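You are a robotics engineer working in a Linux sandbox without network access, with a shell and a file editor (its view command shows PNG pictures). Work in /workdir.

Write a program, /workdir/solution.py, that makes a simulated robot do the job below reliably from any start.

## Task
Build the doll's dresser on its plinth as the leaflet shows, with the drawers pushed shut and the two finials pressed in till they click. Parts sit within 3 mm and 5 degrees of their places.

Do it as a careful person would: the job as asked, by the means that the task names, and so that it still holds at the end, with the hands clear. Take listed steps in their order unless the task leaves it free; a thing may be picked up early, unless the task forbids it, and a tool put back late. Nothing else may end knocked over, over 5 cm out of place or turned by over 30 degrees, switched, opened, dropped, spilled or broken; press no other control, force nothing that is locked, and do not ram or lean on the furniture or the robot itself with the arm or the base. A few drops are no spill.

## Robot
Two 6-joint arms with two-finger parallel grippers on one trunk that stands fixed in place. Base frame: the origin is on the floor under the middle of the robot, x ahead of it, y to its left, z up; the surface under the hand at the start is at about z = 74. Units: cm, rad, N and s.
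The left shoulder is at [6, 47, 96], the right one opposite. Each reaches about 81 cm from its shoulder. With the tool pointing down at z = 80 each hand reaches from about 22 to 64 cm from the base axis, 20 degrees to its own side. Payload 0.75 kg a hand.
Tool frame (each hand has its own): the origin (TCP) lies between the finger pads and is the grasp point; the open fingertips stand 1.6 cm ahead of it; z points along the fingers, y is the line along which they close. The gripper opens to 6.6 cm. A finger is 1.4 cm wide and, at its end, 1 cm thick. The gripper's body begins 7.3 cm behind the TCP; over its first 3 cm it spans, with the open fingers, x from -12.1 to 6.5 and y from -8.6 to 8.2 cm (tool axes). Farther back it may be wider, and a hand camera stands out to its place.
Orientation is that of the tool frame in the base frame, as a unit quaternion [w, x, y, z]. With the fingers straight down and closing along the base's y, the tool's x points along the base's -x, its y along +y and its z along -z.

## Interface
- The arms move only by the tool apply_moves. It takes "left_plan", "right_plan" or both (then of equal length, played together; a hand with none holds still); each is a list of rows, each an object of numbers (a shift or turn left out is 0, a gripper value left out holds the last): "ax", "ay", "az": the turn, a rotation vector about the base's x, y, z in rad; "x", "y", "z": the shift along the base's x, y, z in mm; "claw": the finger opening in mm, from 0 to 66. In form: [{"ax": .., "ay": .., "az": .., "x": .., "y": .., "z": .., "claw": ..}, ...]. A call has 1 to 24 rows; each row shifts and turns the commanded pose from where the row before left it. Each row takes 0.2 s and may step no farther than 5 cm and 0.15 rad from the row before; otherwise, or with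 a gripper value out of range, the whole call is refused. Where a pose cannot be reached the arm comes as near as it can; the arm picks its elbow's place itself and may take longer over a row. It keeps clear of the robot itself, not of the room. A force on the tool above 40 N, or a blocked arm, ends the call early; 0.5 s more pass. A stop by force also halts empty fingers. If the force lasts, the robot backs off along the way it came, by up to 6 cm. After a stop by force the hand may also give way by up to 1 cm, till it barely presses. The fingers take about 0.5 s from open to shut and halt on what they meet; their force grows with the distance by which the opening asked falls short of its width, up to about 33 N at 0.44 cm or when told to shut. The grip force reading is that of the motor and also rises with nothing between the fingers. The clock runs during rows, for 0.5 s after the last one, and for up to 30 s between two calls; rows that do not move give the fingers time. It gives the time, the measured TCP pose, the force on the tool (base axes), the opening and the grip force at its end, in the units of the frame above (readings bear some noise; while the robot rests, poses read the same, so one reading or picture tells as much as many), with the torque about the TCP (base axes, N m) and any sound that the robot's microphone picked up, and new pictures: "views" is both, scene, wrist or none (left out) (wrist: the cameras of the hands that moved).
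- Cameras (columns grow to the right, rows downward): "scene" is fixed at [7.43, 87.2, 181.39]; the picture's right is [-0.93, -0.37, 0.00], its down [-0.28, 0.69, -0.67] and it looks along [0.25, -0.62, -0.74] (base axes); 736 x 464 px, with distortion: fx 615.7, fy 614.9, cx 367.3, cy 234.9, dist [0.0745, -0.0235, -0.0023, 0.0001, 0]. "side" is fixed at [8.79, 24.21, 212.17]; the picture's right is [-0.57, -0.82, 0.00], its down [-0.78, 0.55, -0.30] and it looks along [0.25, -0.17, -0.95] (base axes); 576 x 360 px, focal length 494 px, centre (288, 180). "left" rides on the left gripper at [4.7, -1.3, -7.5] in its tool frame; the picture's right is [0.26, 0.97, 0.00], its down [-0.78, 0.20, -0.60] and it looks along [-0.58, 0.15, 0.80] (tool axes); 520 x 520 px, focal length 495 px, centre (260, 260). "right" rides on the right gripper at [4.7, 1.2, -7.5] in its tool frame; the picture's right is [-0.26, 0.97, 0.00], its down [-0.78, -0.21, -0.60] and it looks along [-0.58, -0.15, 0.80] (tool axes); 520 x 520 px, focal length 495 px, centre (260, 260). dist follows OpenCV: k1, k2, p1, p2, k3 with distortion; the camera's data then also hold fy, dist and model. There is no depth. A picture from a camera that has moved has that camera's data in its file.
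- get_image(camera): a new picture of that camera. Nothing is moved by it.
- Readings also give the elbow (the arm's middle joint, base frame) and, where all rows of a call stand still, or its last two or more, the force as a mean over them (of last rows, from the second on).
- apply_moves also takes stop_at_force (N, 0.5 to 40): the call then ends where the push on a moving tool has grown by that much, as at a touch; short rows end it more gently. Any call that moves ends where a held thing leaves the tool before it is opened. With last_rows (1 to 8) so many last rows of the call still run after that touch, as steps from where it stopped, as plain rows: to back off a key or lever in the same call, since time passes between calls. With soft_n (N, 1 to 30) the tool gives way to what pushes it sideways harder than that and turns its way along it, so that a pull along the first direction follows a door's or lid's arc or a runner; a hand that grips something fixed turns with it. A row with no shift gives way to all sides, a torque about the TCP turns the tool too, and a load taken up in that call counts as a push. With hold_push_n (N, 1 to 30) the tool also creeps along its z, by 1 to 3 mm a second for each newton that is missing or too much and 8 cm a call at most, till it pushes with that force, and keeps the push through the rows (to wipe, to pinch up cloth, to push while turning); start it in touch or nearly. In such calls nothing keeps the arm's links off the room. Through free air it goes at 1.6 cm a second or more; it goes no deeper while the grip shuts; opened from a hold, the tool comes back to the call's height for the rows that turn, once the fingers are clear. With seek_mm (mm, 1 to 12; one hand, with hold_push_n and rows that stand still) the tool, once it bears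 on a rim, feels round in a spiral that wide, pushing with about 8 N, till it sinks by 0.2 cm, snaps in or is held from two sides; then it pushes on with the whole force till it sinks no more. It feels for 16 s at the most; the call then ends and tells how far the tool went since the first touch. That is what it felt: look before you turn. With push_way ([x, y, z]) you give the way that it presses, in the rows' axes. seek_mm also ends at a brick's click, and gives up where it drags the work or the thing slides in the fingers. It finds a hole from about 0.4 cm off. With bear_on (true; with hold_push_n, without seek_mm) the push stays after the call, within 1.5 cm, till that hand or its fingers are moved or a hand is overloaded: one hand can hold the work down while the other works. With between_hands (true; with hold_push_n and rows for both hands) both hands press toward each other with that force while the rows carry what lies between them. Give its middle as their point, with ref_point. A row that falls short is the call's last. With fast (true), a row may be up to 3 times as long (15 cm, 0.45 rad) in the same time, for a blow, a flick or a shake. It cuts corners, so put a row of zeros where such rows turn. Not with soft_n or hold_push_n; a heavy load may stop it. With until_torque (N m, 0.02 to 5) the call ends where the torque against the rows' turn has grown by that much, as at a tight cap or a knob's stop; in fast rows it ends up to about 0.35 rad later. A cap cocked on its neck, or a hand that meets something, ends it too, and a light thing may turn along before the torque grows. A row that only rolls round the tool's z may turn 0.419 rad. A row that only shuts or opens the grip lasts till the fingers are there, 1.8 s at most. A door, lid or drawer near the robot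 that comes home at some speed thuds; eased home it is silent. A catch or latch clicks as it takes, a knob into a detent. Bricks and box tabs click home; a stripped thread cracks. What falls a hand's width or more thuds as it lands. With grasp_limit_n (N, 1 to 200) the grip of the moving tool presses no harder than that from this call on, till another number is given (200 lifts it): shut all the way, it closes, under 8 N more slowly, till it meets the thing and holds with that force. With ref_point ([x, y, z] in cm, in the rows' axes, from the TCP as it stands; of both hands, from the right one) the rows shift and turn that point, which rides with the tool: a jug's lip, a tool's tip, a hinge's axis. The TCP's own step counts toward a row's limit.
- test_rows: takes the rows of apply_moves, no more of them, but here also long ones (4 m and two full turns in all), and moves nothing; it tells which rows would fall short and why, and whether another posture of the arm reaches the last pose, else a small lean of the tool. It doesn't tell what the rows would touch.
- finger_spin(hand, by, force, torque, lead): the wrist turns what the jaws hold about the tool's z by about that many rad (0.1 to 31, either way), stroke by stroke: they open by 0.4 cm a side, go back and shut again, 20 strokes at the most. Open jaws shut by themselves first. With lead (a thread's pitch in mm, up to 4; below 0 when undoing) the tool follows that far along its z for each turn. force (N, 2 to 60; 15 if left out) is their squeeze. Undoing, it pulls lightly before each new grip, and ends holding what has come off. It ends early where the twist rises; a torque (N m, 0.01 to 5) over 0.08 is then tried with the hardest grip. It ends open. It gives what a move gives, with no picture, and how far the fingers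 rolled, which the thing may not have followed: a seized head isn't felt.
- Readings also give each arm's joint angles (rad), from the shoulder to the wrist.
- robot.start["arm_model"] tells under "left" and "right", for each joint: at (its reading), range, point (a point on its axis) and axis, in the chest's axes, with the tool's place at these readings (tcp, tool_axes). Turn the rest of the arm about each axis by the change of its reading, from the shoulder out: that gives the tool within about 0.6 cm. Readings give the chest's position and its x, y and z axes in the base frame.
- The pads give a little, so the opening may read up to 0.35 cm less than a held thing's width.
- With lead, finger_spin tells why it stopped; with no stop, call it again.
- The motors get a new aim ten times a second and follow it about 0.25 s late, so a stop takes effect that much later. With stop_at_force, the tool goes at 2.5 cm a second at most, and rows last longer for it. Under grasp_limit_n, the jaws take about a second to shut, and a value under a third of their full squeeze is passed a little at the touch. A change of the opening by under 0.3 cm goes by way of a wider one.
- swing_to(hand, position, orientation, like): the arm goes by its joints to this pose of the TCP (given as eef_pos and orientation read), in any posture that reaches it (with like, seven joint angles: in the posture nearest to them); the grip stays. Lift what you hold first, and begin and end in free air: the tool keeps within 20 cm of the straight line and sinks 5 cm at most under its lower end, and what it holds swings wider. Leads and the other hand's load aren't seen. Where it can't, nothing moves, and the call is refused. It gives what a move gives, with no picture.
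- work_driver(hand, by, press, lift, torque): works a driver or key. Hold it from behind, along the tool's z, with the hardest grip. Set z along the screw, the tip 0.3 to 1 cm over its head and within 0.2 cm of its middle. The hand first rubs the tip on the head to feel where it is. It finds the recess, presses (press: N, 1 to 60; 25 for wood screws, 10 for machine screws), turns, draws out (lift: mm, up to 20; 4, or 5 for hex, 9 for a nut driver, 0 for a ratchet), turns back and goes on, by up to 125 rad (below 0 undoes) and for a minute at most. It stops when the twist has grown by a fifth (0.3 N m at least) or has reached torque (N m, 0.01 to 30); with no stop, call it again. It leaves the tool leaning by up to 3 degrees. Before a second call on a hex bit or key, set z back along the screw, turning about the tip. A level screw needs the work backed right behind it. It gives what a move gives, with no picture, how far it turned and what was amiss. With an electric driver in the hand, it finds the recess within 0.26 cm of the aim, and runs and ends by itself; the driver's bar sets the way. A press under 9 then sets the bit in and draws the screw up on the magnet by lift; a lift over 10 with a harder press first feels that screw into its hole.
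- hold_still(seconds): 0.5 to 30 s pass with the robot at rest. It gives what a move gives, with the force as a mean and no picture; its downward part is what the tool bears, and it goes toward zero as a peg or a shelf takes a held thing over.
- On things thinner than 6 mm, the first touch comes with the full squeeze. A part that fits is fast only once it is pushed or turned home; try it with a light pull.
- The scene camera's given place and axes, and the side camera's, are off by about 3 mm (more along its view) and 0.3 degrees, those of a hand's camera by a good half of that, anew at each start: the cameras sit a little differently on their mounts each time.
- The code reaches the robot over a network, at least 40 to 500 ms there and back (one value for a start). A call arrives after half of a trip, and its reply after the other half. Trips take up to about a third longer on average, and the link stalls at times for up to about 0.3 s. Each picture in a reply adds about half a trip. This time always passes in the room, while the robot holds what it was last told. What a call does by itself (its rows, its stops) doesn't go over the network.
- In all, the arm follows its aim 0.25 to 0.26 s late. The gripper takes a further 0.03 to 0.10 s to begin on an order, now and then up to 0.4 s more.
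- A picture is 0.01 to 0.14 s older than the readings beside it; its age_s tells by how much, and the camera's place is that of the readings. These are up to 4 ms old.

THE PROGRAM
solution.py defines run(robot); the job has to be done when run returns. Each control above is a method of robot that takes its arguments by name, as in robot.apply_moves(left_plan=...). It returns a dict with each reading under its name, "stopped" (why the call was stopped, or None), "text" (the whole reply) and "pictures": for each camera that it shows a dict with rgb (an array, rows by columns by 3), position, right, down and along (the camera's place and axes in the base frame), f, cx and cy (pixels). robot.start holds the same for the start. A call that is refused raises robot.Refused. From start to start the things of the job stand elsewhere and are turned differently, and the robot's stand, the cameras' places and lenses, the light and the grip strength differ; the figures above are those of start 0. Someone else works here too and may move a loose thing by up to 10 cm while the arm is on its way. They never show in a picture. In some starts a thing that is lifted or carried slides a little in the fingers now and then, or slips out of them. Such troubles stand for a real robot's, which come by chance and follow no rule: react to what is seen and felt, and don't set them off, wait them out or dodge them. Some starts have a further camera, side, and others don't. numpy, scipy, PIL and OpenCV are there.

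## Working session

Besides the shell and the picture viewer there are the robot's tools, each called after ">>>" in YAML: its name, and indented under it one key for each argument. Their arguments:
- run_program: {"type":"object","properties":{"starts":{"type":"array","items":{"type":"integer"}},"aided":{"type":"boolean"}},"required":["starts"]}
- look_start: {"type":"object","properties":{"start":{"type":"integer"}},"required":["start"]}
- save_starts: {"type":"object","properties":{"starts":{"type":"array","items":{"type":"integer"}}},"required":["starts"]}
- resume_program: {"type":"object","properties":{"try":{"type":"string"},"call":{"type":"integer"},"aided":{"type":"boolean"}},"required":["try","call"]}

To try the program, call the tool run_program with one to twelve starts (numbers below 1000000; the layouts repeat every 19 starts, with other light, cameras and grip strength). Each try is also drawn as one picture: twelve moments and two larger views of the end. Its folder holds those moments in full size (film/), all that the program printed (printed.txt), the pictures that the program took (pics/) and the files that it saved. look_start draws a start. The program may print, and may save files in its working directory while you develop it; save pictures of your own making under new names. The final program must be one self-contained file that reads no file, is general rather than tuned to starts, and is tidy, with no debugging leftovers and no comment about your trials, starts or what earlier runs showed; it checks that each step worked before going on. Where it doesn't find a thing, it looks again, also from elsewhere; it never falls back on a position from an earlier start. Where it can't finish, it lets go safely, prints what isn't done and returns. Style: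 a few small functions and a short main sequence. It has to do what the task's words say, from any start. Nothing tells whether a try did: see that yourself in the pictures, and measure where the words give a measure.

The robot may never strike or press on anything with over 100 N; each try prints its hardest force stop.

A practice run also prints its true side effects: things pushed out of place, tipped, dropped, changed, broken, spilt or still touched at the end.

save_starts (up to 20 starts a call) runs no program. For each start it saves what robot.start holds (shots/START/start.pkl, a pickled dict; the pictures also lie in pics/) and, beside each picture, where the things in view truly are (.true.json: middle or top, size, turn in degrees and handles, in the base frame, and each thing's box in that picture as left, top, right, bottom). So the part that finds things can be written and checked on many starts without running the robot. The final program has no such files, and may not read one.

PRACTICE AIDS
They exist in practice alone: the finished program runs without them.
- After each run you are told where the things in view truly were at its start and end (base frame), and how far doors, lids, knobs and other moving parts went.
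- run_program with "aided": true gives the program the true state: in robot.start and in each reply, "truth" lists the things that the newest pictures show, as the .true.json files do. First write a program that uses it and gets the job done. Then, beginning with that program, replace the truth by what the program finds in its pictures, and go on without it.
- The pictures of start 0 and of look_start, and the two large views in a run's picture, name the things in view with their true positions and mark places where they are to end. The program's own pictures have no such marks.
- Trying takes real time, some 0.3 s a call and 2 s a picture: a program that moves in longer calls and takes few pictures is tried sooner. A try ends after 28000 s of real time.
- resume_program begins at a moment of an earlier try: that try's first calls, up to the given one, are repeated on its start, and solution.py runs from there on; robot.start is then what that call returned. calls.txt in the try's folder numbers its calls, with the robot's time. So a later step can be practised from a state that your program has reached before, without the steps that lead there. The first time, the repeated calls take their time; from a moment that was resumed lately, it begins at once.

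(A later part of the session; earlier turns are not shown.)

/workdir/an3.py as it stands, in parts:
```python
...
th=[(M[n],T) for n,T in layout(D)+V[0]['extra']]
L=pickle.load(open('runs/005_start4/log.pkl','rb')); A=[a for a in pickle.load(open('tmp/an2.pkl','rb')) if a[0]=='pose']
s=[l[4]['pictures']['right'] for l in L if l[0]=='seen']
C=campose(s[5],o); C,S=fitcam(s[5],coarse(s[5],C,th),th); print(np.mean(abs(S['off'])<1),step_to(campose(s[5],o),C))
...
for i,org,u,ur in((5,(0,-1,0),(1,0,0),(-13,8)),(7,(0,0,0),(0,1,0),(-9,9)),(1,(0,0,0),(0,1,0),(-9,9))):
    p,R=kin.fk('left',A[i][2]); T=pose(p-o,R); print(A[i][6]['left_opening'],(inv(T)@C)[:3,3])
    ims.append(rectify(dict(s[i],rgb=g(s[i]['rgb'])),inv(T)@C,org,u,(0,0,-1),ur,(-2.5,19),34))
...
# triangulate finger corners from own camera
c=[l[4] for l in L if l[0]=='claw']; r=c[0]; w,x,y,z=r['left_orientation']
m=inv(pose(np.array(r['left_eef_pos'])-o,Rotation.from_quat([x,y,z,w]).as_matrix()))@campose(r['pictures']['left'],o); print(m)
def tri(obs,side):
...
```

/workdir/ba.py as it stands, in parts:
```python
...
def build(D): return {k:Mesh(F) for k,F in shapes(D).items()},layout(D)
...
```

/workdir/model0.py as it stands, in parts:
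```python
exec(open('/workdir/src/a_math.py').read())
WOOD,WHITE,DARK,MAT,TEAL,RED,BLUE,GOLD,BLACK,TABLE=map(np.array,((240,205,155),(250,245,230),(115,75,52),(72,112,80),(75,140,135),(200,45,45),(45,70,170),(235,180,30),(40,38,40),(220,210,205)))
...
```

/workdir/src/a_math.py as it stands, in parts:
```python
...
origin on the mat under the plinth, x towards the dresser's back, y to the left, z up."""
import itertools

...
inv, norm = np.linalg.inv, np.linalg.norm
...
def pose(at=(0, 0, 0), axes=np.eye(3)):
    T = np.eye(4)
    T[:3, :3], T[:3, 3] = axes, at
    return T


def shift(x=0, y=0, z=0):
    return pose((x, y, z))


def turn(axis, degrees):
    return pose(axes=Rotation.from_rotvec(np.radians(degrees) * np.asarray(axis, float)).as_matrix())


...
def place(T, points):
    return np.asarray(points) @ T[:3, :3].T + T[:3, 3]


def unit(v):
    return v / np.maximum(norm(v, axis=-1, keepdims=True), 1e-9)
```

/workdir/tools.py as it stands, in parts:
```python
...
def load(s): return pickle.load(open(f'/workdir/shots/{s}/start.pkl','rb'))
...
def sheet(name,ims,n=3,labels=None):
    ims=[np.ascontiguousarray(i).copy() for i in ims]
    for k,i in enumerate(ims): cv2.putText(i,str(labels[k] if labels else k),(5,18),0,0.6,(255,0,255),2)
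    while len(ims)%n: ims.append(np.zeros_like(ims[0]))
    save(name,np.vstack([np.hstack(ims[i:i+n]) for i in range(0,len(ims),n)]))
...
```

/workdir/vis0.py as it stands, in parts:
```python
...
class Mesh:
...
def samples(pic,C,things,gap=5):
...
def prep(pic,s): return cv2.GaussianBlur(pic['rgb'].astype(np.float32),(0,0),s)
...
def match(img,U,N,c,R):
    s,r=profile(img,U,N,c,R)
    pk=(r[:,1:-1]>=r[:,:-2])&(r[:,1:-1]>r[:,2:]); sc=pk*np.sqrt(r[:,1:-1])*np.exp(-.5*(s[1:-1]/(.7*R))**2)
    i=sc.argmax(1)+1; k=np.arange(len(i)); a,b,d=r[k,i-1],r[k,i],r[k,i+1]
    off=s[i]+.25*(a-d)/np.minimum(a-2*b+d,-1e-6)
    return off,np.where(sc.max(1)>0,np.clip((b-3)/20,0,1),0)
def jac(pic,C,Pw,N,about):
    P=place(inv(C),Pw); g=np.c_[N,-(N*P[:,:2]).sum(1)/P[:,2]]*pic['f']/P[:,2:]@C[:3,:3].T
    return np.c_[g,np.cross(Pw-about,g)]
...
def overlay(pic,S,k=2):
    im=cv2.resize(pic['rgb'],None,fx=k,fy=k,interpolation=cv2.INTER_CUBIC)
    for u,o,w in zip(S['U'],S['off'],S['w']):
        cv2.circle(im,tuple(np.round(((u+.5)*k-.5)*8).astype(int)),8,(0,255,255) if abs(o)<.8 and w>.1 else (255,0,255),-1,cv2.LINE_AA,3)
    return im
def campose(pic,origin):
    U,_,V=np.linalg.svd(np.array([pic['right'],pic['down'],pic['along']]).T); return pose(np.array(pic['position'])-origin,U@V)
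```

View /workdir/tmp/a.png

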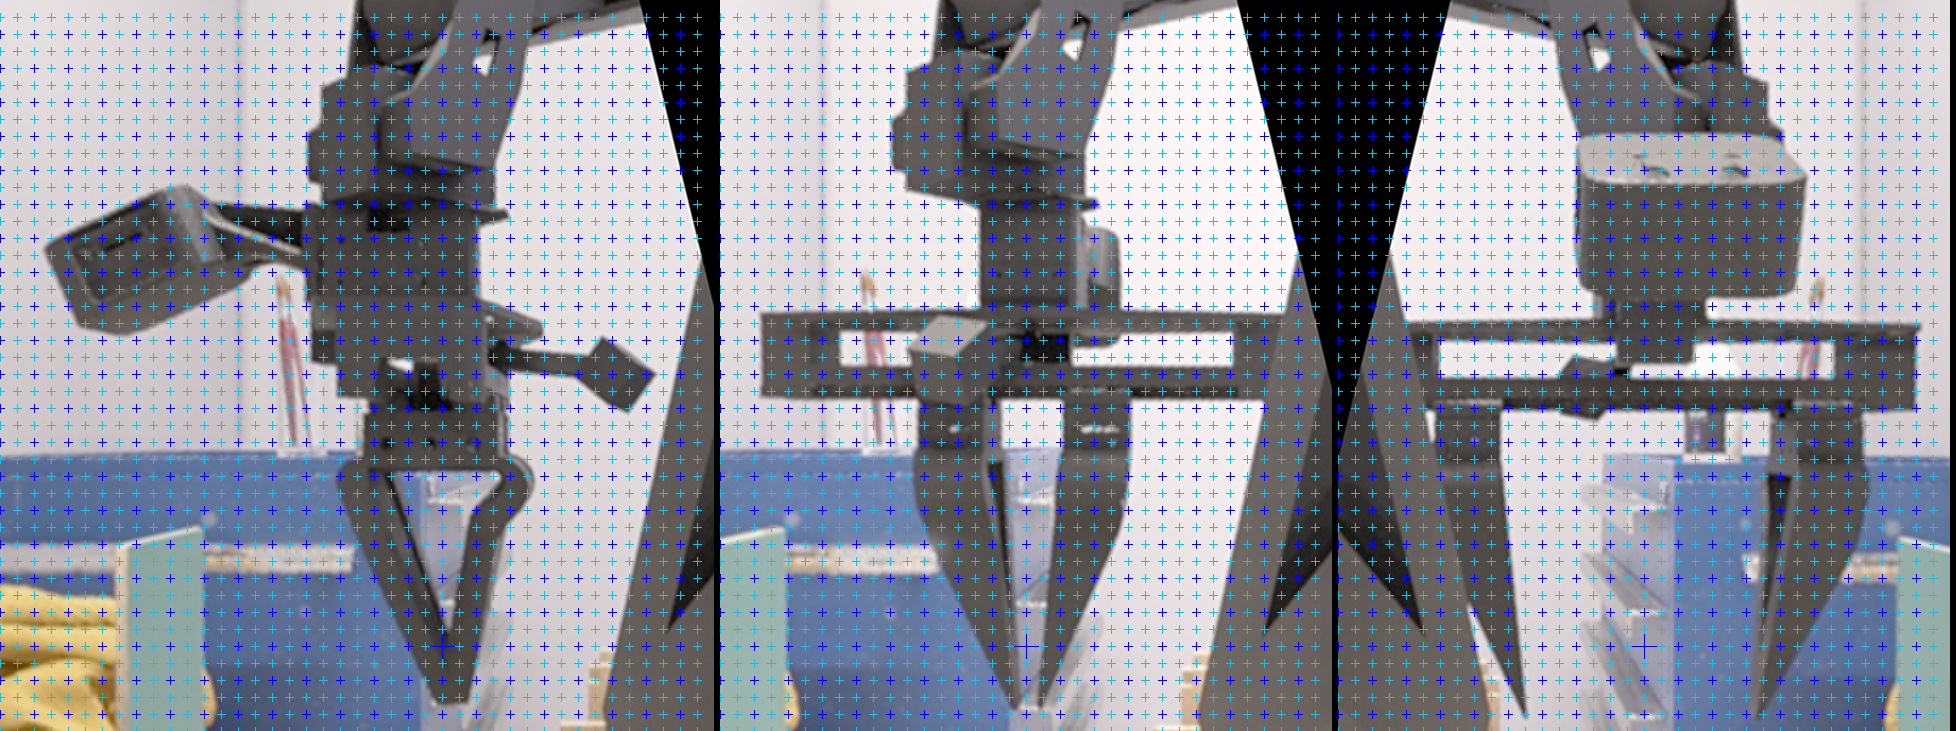

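```bash
cd /workdir
cat > src/b_shapes.py <<'E'


# ---------------------------------------------------------------- shapes

WOOD, WHITE, BROWN, GREEN, TEAL, RED, BLUE, GOLD, BLACK, PALE = np.array([
    (240, 205, 155), (250, 245, 230), (115, 75, 52), (72, 112, 80), (85, 150, 140),
    (200, 45, 45), (45, 70, 170), (235, 180, 30), (40, 38, 40), (215, 205, 200)], float)
POSTS = (-6.2, 0, 6.2)


def rectangle(x, y, half_x, half_y):
    return [(x + a * half_x, y + b * half_y) for a, b in ((-1, -1), (1, -1), (1, 1), (-1, 1))]


def circle(x, y, radius):
    return [(x + radius * np.cos(a), y + radius * np.sin(a)) for a in np.arange(12) * np.pi / 6]


def bevelled(corners):
    """An outline in which each corner given as (x, y, bevel) is cut off."""
    xy = np.array([c[:2] for c in corners], float)
    outline = []
    for corner, here, before, after in zip(corners, xy, np.roll(xy, 1, 0), np.roll(xy, -1, 0)):
        outline += [here + corner[2] * unit(p - here) for p in (before, after)] if len(corner) > 2 else [here]
    return outline


def ring(outline, z):
    return np.c_[np.array(outline, float), np.full(len(outline), z)]


def band(low, high, colour):
    """The faces between two rings. A face is (its rings, its colour)."""
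    return [([np.array([low[i - 1], low[i], high[i], high[i - 1]])], colour) for i in range(len(low))]


def board(corners, z0, z1, colour=WOOD, top=None, bottom=None, holes=()):
    """The faces of an outline raised from z0 to z1. A hole is (outline, upper bevel, lower bevel)."""
    outline = bevelled(corners)
    faces = band(ring(outline, z0), ring(outline, z1), colour)
    upper, lower = [ring(outline, z1)], [ring(outline, z0)[::-1]]
    for hole, above, below in holes:
        hole = np.array(hole)[::-1]
        rings = [ring(hole + wider * np.sign(hole - hole.mean(0)), z)
                 for wider, z in ((below, z0), (0, z0 + below), (0, z1 - above), (above, z1))]
        for low, high, shade in zip(rings, rings[1:], (.8, .55, .8)):
            faces += band(low, high, colour * shade) if high[0, 2] > low[0, 2] else []
        upper.append(rings[-1])
        lower.append(rings[0][::-1])
    return faces + [(upper, colour if top is None else top), (lower, colour if bottom is None else bottom)]


def turned_on_lathe(profile, colour):
    rings = [ring(circle(0, 0, radius), z) for z, radius in profile]
    faces = [face for low, high in zip(rings, rings[1:]) for face in band(low, high, colour)]
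    return faces + [([rings[0][::-1]], colour), ([rings[-1]], colour)]


def placed_faces(T, faces):
    return [([place(T, r) for r in rings], colour) for rings, colour in faces]


def box_faces(box, colour, top=None):
    x0, x1, y0, y1, z0, z1 = box
    return board([(x0, y0), (x1, y0), (x1, y1), (x0, y1)], z0, z1, colour, top)


def centred(x, y, half_x, half_y, z0, z1):
    return x - half_x, x + half_x, y - half_y, y + half_y, z0, z1


def skin(box, spacing):
    """Points all over the surface of a box (x0, x1, y0, y1, z0, z1)."""
    low, high = np.reshape(box, (3, 2)).T
    steps = [np.linspace(a, b, int(np.ceil((b - a) / spacing)) + 1) for a, b in zip(low, high)]
    points = np.array(list(itertools.product(*steps)))
    return points[(np.isclose(points, low) | np.isclose(points, high)).any(1)]


class Shape:
    """Flat coloured faces for the cameras, and boxes for the planner."""

    def __init__(self, faces, boxes=()):
        self.rings = [rings for rings, _ in faces]
        self.colours = np.array([colour for _, colour in faces])
        self.normals = unit(np.array([np.cross(r[0], np.roll(r[0], -1, 0)).sum(0) for r in self.rings]))
        self.anchors = np.array([r[0][0] for r in self.rings])
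        self.starts = np.vstack([r for rings in self.rings for r in rings])
        self.ends = np.vstack([np.roll(r, -1, 0) for rings in self.rings for r in rings])
        self.face_of = np.concatenate([np.full(len(r), i) for i, rings in enumerate(self.rings) for r in rings])
        self.boxes = np.reshape(boxes, (-1, 3, 2)).astype(float)

    @functools.cached_property
    def points(self):
        return np.vstack([skin(box, .7) for box in self.boxes])


def notch(at, mouth, half=.33):
    return [(mouth, at + half, .15), (0, at + half), (0, at - half), (mouth, at - half, .15)]


def upright_shape(depth, height, foot, head, notches):
    """A side: half its depth and height, the spans of its two tenons, the heights of its notches."""
    tip = height + .9
    corners = [(-depth, -height), (foot[0], -height), (foot[0], -tip, .15), (foot[1], -tip, .15),
               (foot[1], -height), (depth, -height), (depth, height), (head[1], height), (head[1], tip, .15),
               (head[0], tip, .15), (head[0], height), (-depth, height)]
    corners += [corner for at in notches for corner in notch(at, -depth, .345)]
    boxes = [centred(0, 0, depth, .3, -height, height), (*foot, -.3, .3, -tip, 0), (*head, -.3, .3, 0, tip)]
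    return Shape(placed_faces(turn(X, 90), board(corners, -.3, .3)), boxes)


def shelf_shape(depth, notches):
    corners = [(-depth, -7.1), (depth, -7.1)] + [c for at in notches for c in notch(at, depth)[::-1]]
    return Shape(board(corners + [(depth, 7.1), (-depth, 7.1)], -.3, .3), [centred(0, 0, depth, 7.1, -.3, .3)])


def slab_shape(depth, length, height, top, holes):
    return Shape(board(rectangle(0, 0, depth, length), -height, height, top=top, holes=holes),
                 [centred(0, 0, depth, length, -height, height)])


def drawer_shape(colour):
    front, floor = centred(-1.4, 0, .2, 2.75, -1.53, 1.53), centred(.7, 0, 1.9, 2.45, -1.52, -1.23)
    walls = board([(-1.2, -2.75), (2.9, -2.75, .2), (2.9, 2.75, .2), (-1.2, 2.75)], -1.53, 1.53,
                  holes=[(rectangle(.705, 0, 1.895, 2.45), 0, 0)])
    knob = turned_on_lathe([(-2.9, .6), (-2.8, .68), (-2.35, .68), (-2.2, .33), (-1.6, .33)], WOOD)
    boxes = [front, floor, (2.6, 2.9, -2.75, 2.75, -1.53, 1.53), centred(-2.25, 0, .65, .65, -.65, .65)]
    boxes += [centred(.85, y, 2.05, .15, -1.53, 1.53) for y in (-2.6, 2.6)]
    return Shape(box_faces(front, colour) + walls + box_faces(floor, .7 * WOOD) + placed_faces(turn(Y, 90), knob),
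                 boxes)


def panel_shape():
    corners = [(*corner, .15) for corner in rectangle(0, 0, 8.5, 5.5)]
    return Shape(placed_faces(turn(Y, 90), board(corners, -.25, .25, top=TEAL, bottom=TEAL)),
                 [centred(0, 0, .25, 5.5, -8.5, 8.5)])


def finial_shape():
    profile = [(-1.6, .28), (-.7, .28), (-.7, .7), (-.4, .7), (-.3, .45), (0, .7), (.9, .7), (1.3, .45), (1.6, .1)]
    return Shape(turned_on_lathe(profile, GOLD), [centred(0, 0, .65, .65, -.7, 1.5), centred(0, 0, .28, .28, -1.6, 0)])


def mat_shape():
    """The mat with the tray and the holders that are fixed to it."""
    mat = (-21, 9, -34, 34, -1.8, 0)
    holders = [centred(0, 0, 3.73, 7.92, 0, .78), centred(6.8, 25.5, .87, 6.13, 0, 2.18)]
    holders += [centred(-16.5, y, 1.95, .95, 0, 1.1) for y in (12.5, 17.2, 21.9)]
    holders += [centred(-16.6, y, 1.35, .95, 0, 1.1) for y in (27, 31.5)]
    holders += [centred(x, -30.8, 1, 1, 0, 1.1) for x in (.5, 4.45)]
    holders += [centred(x, y + side, depth, .4, 0, .8) for side in (-3.2, 3.2) for x, y, depth in (
        (-17.5, -18.2, 1.2), (-11, -18.2, 1.85), (-3.5, -18.2, 2.25), (5.2, -18.2, 2.9), (.9, 21.5, 1.2))]
    return Shape(box_faces(mat, .7 * WOOD, GREEN) + [f for box in holders for f in box_faces(box, BROWN)],
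                 [mat] + holders)


def finger_shape(side):
    """The tapering end of a finger; y counts from where it touches a held thing."""
    tip, root = FINGER[0], FINGER[1]
    rings = [np.array([(x0, y0, z), (x1, y0, z), (x1, y1, z), (x0, y1, z)]) * (1, side, 1)
             for x0, x1, y0, y1, z in (root, tip)]
    return Shape(band(rings[0][::side], rings[1][::side], BLACK) + [([rings[1][::side]], BLACK)])


GROOVE = rectangle(2.235, 0, .28, 5.53)
SHAPES = {
    "mat": mat_shape(),
    "plinth": slab_shape(2.9, 7.1, .7, WOOD, [(rectangle(-.5, y, 1.32, .32), .11, 0) for y in POSTS]
                         + [(GROOVE, .11, 0)]),
    "cupboard side": upright_shape(2.25, 3.5, (-1.45, 1.15), (-1.75, -.35), [.025]),
    "drawer shelf": shelf_shape(2.25, POSTS),
    "worktop": slab_shape(2.9, 7.3, .5, WHITE, [(rectangle(-1.4, y, .72, .32), 0, .11) for y in POSTS]
                          + [(rectangle(.8, y, .72, .32), .11, 0) for y in POSTS[::2]] + [(GROOVE, .11, 0)]),
    "back panel": panel_shape(),
    "red drawer": drawer_shape(RED),
    "blue drawer": drawer_shape(BLUE),
    "rack side": upright_shape(1.2, 4, (-.7, .7), (-.5, .5), [1.55, -1.25]),
    "plate shelf": shelf_shape(1.2, POSTS[::2]),
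    "cornice": slab_shape(1.85, 7.3, .5, WHITE, [(rectangle(0, y, .52, .32), 0, .11) for y in POSTS[::2]]
                          + [(circle(0, y, .32), 0, 0) for y in (-4, 4)]),
    "finial": finial_shape(),
}
FINGER = [(-.2, .75, 0, .15, 1.7), (-2.4, 1.7, .45, 2.6, -3.6)]
E
sed -i 's/^import itertools/import functools\nimport itertools/' src/a_math.py
cat > fing.py <<'E'
from tools import *
import vis0
from vis0 import samples,match,prep,proj,campose,Mesh,jac,overlay
exec(open('src/a_math.py').read()+open('src/b_shapes.py').read())
np.set_printoptions(precision=3,suppress=True,linewidth=170)
obs=[]
def add(key,r,h):
    w,x,y,z=r[h+'_orientation']; m=inv(pose(r[h+'_eef_pos'],Rotation.from_quat([x,y,z,w]).as_matrix()))@campose(r['pictures'][h],0)
    obs.append([key,h,r['pictures'][h],m,r[h+'_opening']])
for s in range(19):
    for h in('left','right'): add((s,h),load(s),h)
for l in pickle.load(open('runs/005_start4/log.pkl','rb')):
    if l[0]=='claw' and l[4]['left_opening']>1: add((4,'left'),l[4],'left')
mount={}
for h in('left','right'):
    ms=np.array([o[3] for o in obs if o[1]==h]); U,_,V=np.linalg.svd(ms[:,:3,:3].mean(0)); mount[h]=pose(ms[:,:3,3].mean(0),U@V); print(h,mount[h],ms[:,:3,3].std(0),Rotation.from_matrix(U@V).as_rotvec())
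keys=sorted({o[0] for o in obs}); d={k:np.zeros(3) for k in keys}
P=np.array([-.2,.75,0,.15,1.7,-2.4,1.7,.45,2.6,-3.6])
def meshes(P):
    global FINGER; FINGER=[P[:5],P[5:]]
    return [Mesh([(r,c) for r,c in zip(f.rings,f.colours)]) for f in(finger_shape(-1),finger_shape(1))]
for R in(24,16,10,6,4,3):
    M=meshes(P); dM=[meshes(P+1e-4*e) for e in np.eye(10)]; Js=[];rs=[];ws=[];Ss=[]
    for key,h,pic,m,op in obs:
        C=shift(*d[key])@mount[h]; th=[(M[0],shift(y=-op/2)),(M[1],shift(y=op/2))]
        S,_=samples(pic,C,th); ok=(S['p'][:,2]>-1.5)&(norm(S['c'],axis=1)>100); S={k:v[ok] for k,v in S.items()}
        S['off'],S['w']=match(prep(pic,max(.7,R/10)),S['U'],S['N'],S['c'],R); Pw=S['p']+np.outer(S['j']*2-1,Y)*op/2; g=jac(pic,C,Pw,S['N'],0)[:,:3]
        J=np.zeros((len(g),10+3*len(keys))); i=10+3*keys.index(key); J[:,i:i+3]=-g
        for k in range(10):
            for j in(0,1):
                s=S['j']==j; e=S['e'][s]; t=S['t'][s][:,None]; J[s,k]=((((dM[k][j].a-M[j].a)[e]*(1-t)+(dM[k][j].b-M[j].b)[e]*t)/1e-4)*g[s]).sum(1)
        Js.append(J);rs.append(S['off']);ws.append(S['w']*(3 if op<6 else 1));Ss.append(S)
    J=np.vstack(Js);r=np.concatenate(rs);w0=np.concatenate(ws);x=np.zeros(J.shape[1]); pr=np.r_[np.full(9,3.),1e6,np.full(3*len(keys),100.)]; cur=np.r_[np.zeros(10),np.concatenate([d[k] for k in keys])]
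    for it in range(8):
        w=w0/(1+((r-J@x)/(R/4))**2); x=np.linalg.solve(J.T@(J*w[:,None])+np.diag(pr),J.T@(w*r)-pr*cur)
    P=P+x[:10]
    for i,k in enumerate(keys): d[k]=d[k]+x[10+3*i:13+3*i]
    print(R,np.mean(abs(r)<1).round(2),P)
A=np.array(list(d.values())); print(A.mean(0),A.std(0),d[4,'left'],d[14,'right'])
sheet('a',[overlay(obs[i][2],Ss[i],1) for i in(0,1,-4,-3,-2,5)])
E
python3 fing.py
```

```text
left [[ 0.256 -0.776 -0.576  4.71 ]
 [ 0.967  0.206  0.153 -1.244]
 [ 0.    -0.596  0.803 -7.518]
 [ 0.     0.     0.     1.   ]] [0.046 0.038 0.018] [-0.543 -0.418  1.264]
right [[-0.256 -0.776 -0.577  4.716]
 [ 0.967 -0.206 -0.153  1.233]
 [ 0.    -0.596  0.803 -7.556]
 [ 0.     0.     0.     1.   ]] [0.043 0.044 0.01 ] [-0.448 -0.582  1.759]
24 0.11 [-0.191  0.785  0.021  0.301  1.705 -2.061  1.811  0.534  2.716 -3.6  ]
16 0.89 [-0.181  0.816  0.014  0.233  1.687 -2.051  1.796  0.523  2.744 -3.6  ]
10 0.92 [-0.167  0.832  0.004  0.204  1.659 -2.045  1.805  0.521  2.714 -3.6  ]
6 0.94 [-0.162  0.837  0.     0.198  1.646 -2.044  1.808  0.521  2.701 -3.6  ]
4 0.95 [-0.158  0.837 -0.002  0.203  1.641 -2.045  1.812  0.522  2.69  -3.6  ]
3 0.95 [-0.158  0.835 -0.002  0.207  1.641 -2.047  1.817  0.523  2.678 -3.6  ]
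[-0.     0.022  0.   ] [0.114 0.099 0.172] [ 0.073 -0.126 -0.223] [ 0.103  0.024 -0.143]
```

View /workdir/tmp/a.png

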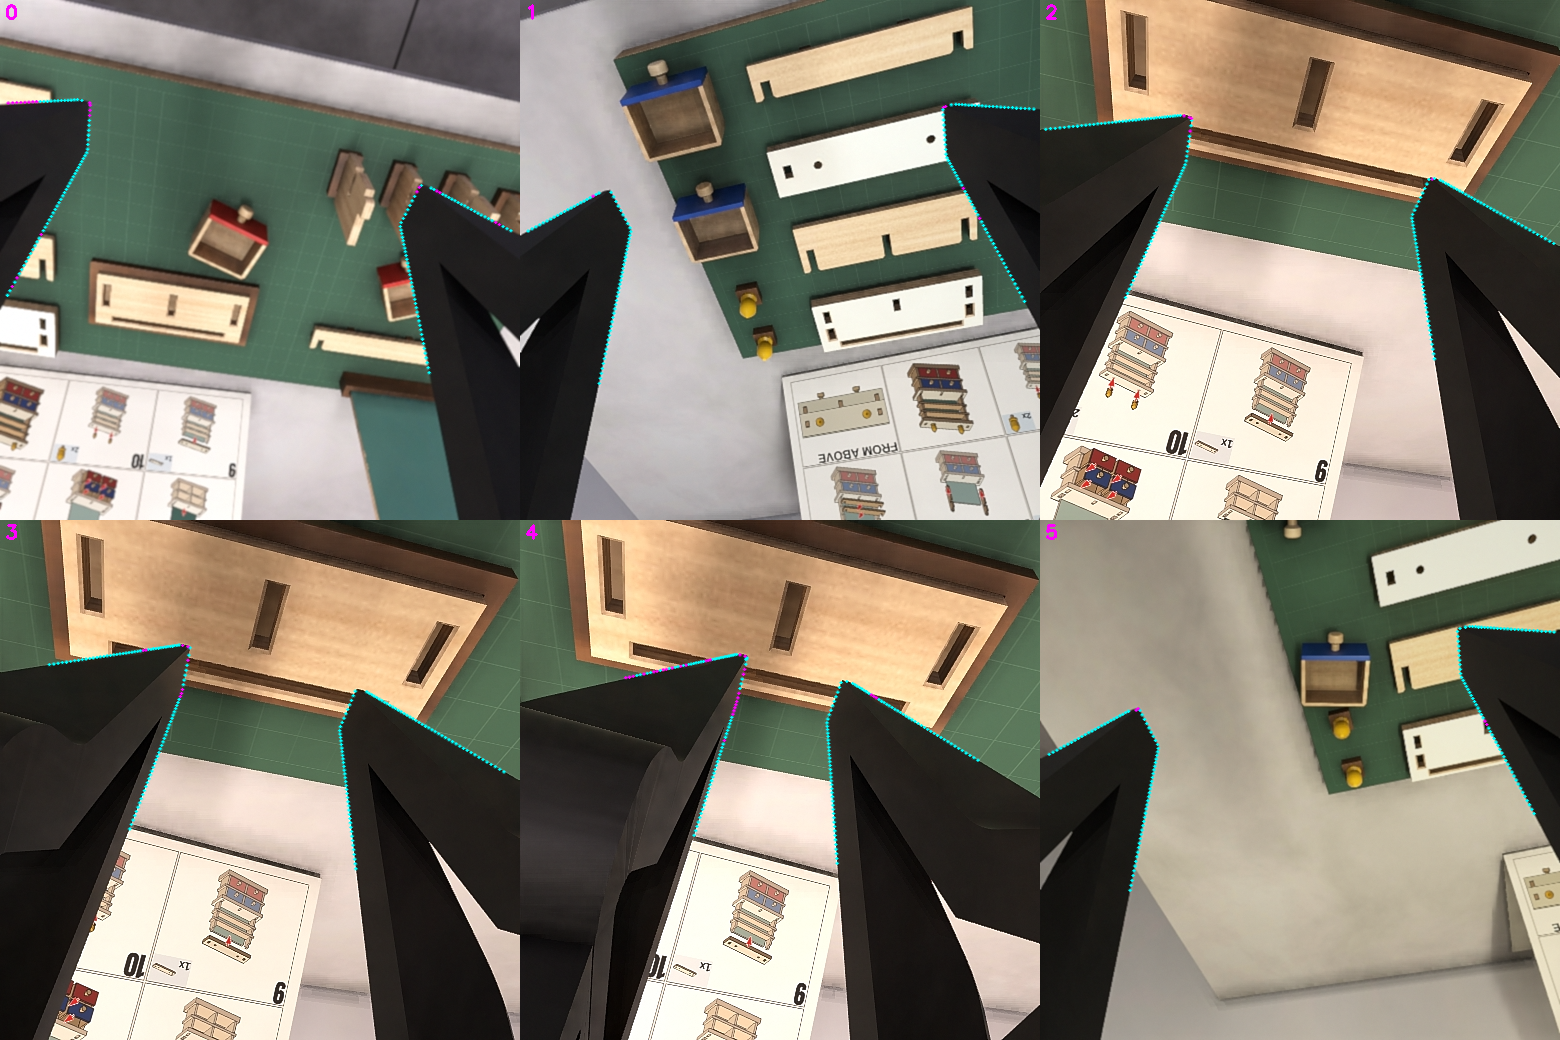

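```bash
cd /workdir; ls -la . src tmp | head -120
```

```text
.:
total 96
drwxr-xr-x  8 agent agent 4096 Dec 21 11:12 .
drwxr-xr-x 22 root  root  4096 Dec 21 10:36 ..
-rw-r--r--  1 agent agent  219 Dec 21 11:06 an1.py
-rw-r--r--  1 agent agent  996 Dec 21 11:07 an2.py
-rw-r--r--  1 agent agent 1991 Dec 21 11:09 an3.py
-rw-r--r--  1 agent agent 3717 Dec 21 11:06 ba.py
-rw-r--r--  1 agent agent  749 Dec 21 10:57 dims.py
-rw-r--r--  1 agent agent 2620 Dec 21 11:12 fing.py
-rw-r--r--  1 agent agent 1670 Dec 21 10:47 kin.py
-rw-r--r--  1 agent agent 1247 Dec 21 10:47 mksurvey.py
-rw-r--r--  1 agent agent 4615 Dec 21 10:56 model0.py
drwxr-xr-x  2 agent agent 4096 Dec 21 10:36 pics
drwxr-xr-x  7 agent agent 4096 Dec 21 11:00 runs
drwxr-xr-x 21 agent agent 4096 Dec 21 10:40 shots
-rw-r--r--  1 agent agent 3887 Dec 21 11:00 solution.py
drwxr-xr-x  2 agent agent 4096 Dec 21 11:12 src
drwxr-xr-x  3 agent agent 4096 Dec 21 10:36 start0
-rw-r--r--  1 agent agent  980 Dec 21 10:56 survey1.py
drwxr-xr-x  2 agent agent 4096 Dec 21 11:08 tmp
-rw-r--r--  1 agent agent 1744 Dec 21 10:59 tools.py
-rw-r--r--  1 agent agent 6361 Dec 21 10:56 vis0.py

src:
total 24
drwxr-xr-x 2 agent agent 4096 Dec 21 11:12 .
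drwxr-xr-x 8 agent agent 4096 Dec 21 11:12 ..
-rw-r--r-- 1 agent agent 1299 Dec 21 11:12 a_math.py
-rw-r--r-- 1 agent agent 8899 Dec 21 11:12 b_shapes.py

tmp:
total 89800
drwxr-xr-x 2 agent agent     4096 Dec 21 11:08 .
drwxr-xr-x 8 agent agent     4096 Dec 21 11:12 ..
-rw-r--r-- 1 agent agent     1955 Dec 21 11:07 D.json
-rw-r--r-- 1 agent agent  2017940 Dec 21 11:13 a.png
-rw-r--r-- 1 agent agent 51281008 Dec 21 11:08 an2.pkl
-rw-r--r-- 1 agent agent  2980100 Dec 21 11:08 b.png
-rw-r--r-- 1 agent agent  2993625 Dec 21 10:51 c.png
-rw-r--r-- 1 agent agent  3170652 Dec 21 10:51 d.png
-rw-r--r-- 1 agent agent 29488366 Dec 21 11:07 views.pkl
```

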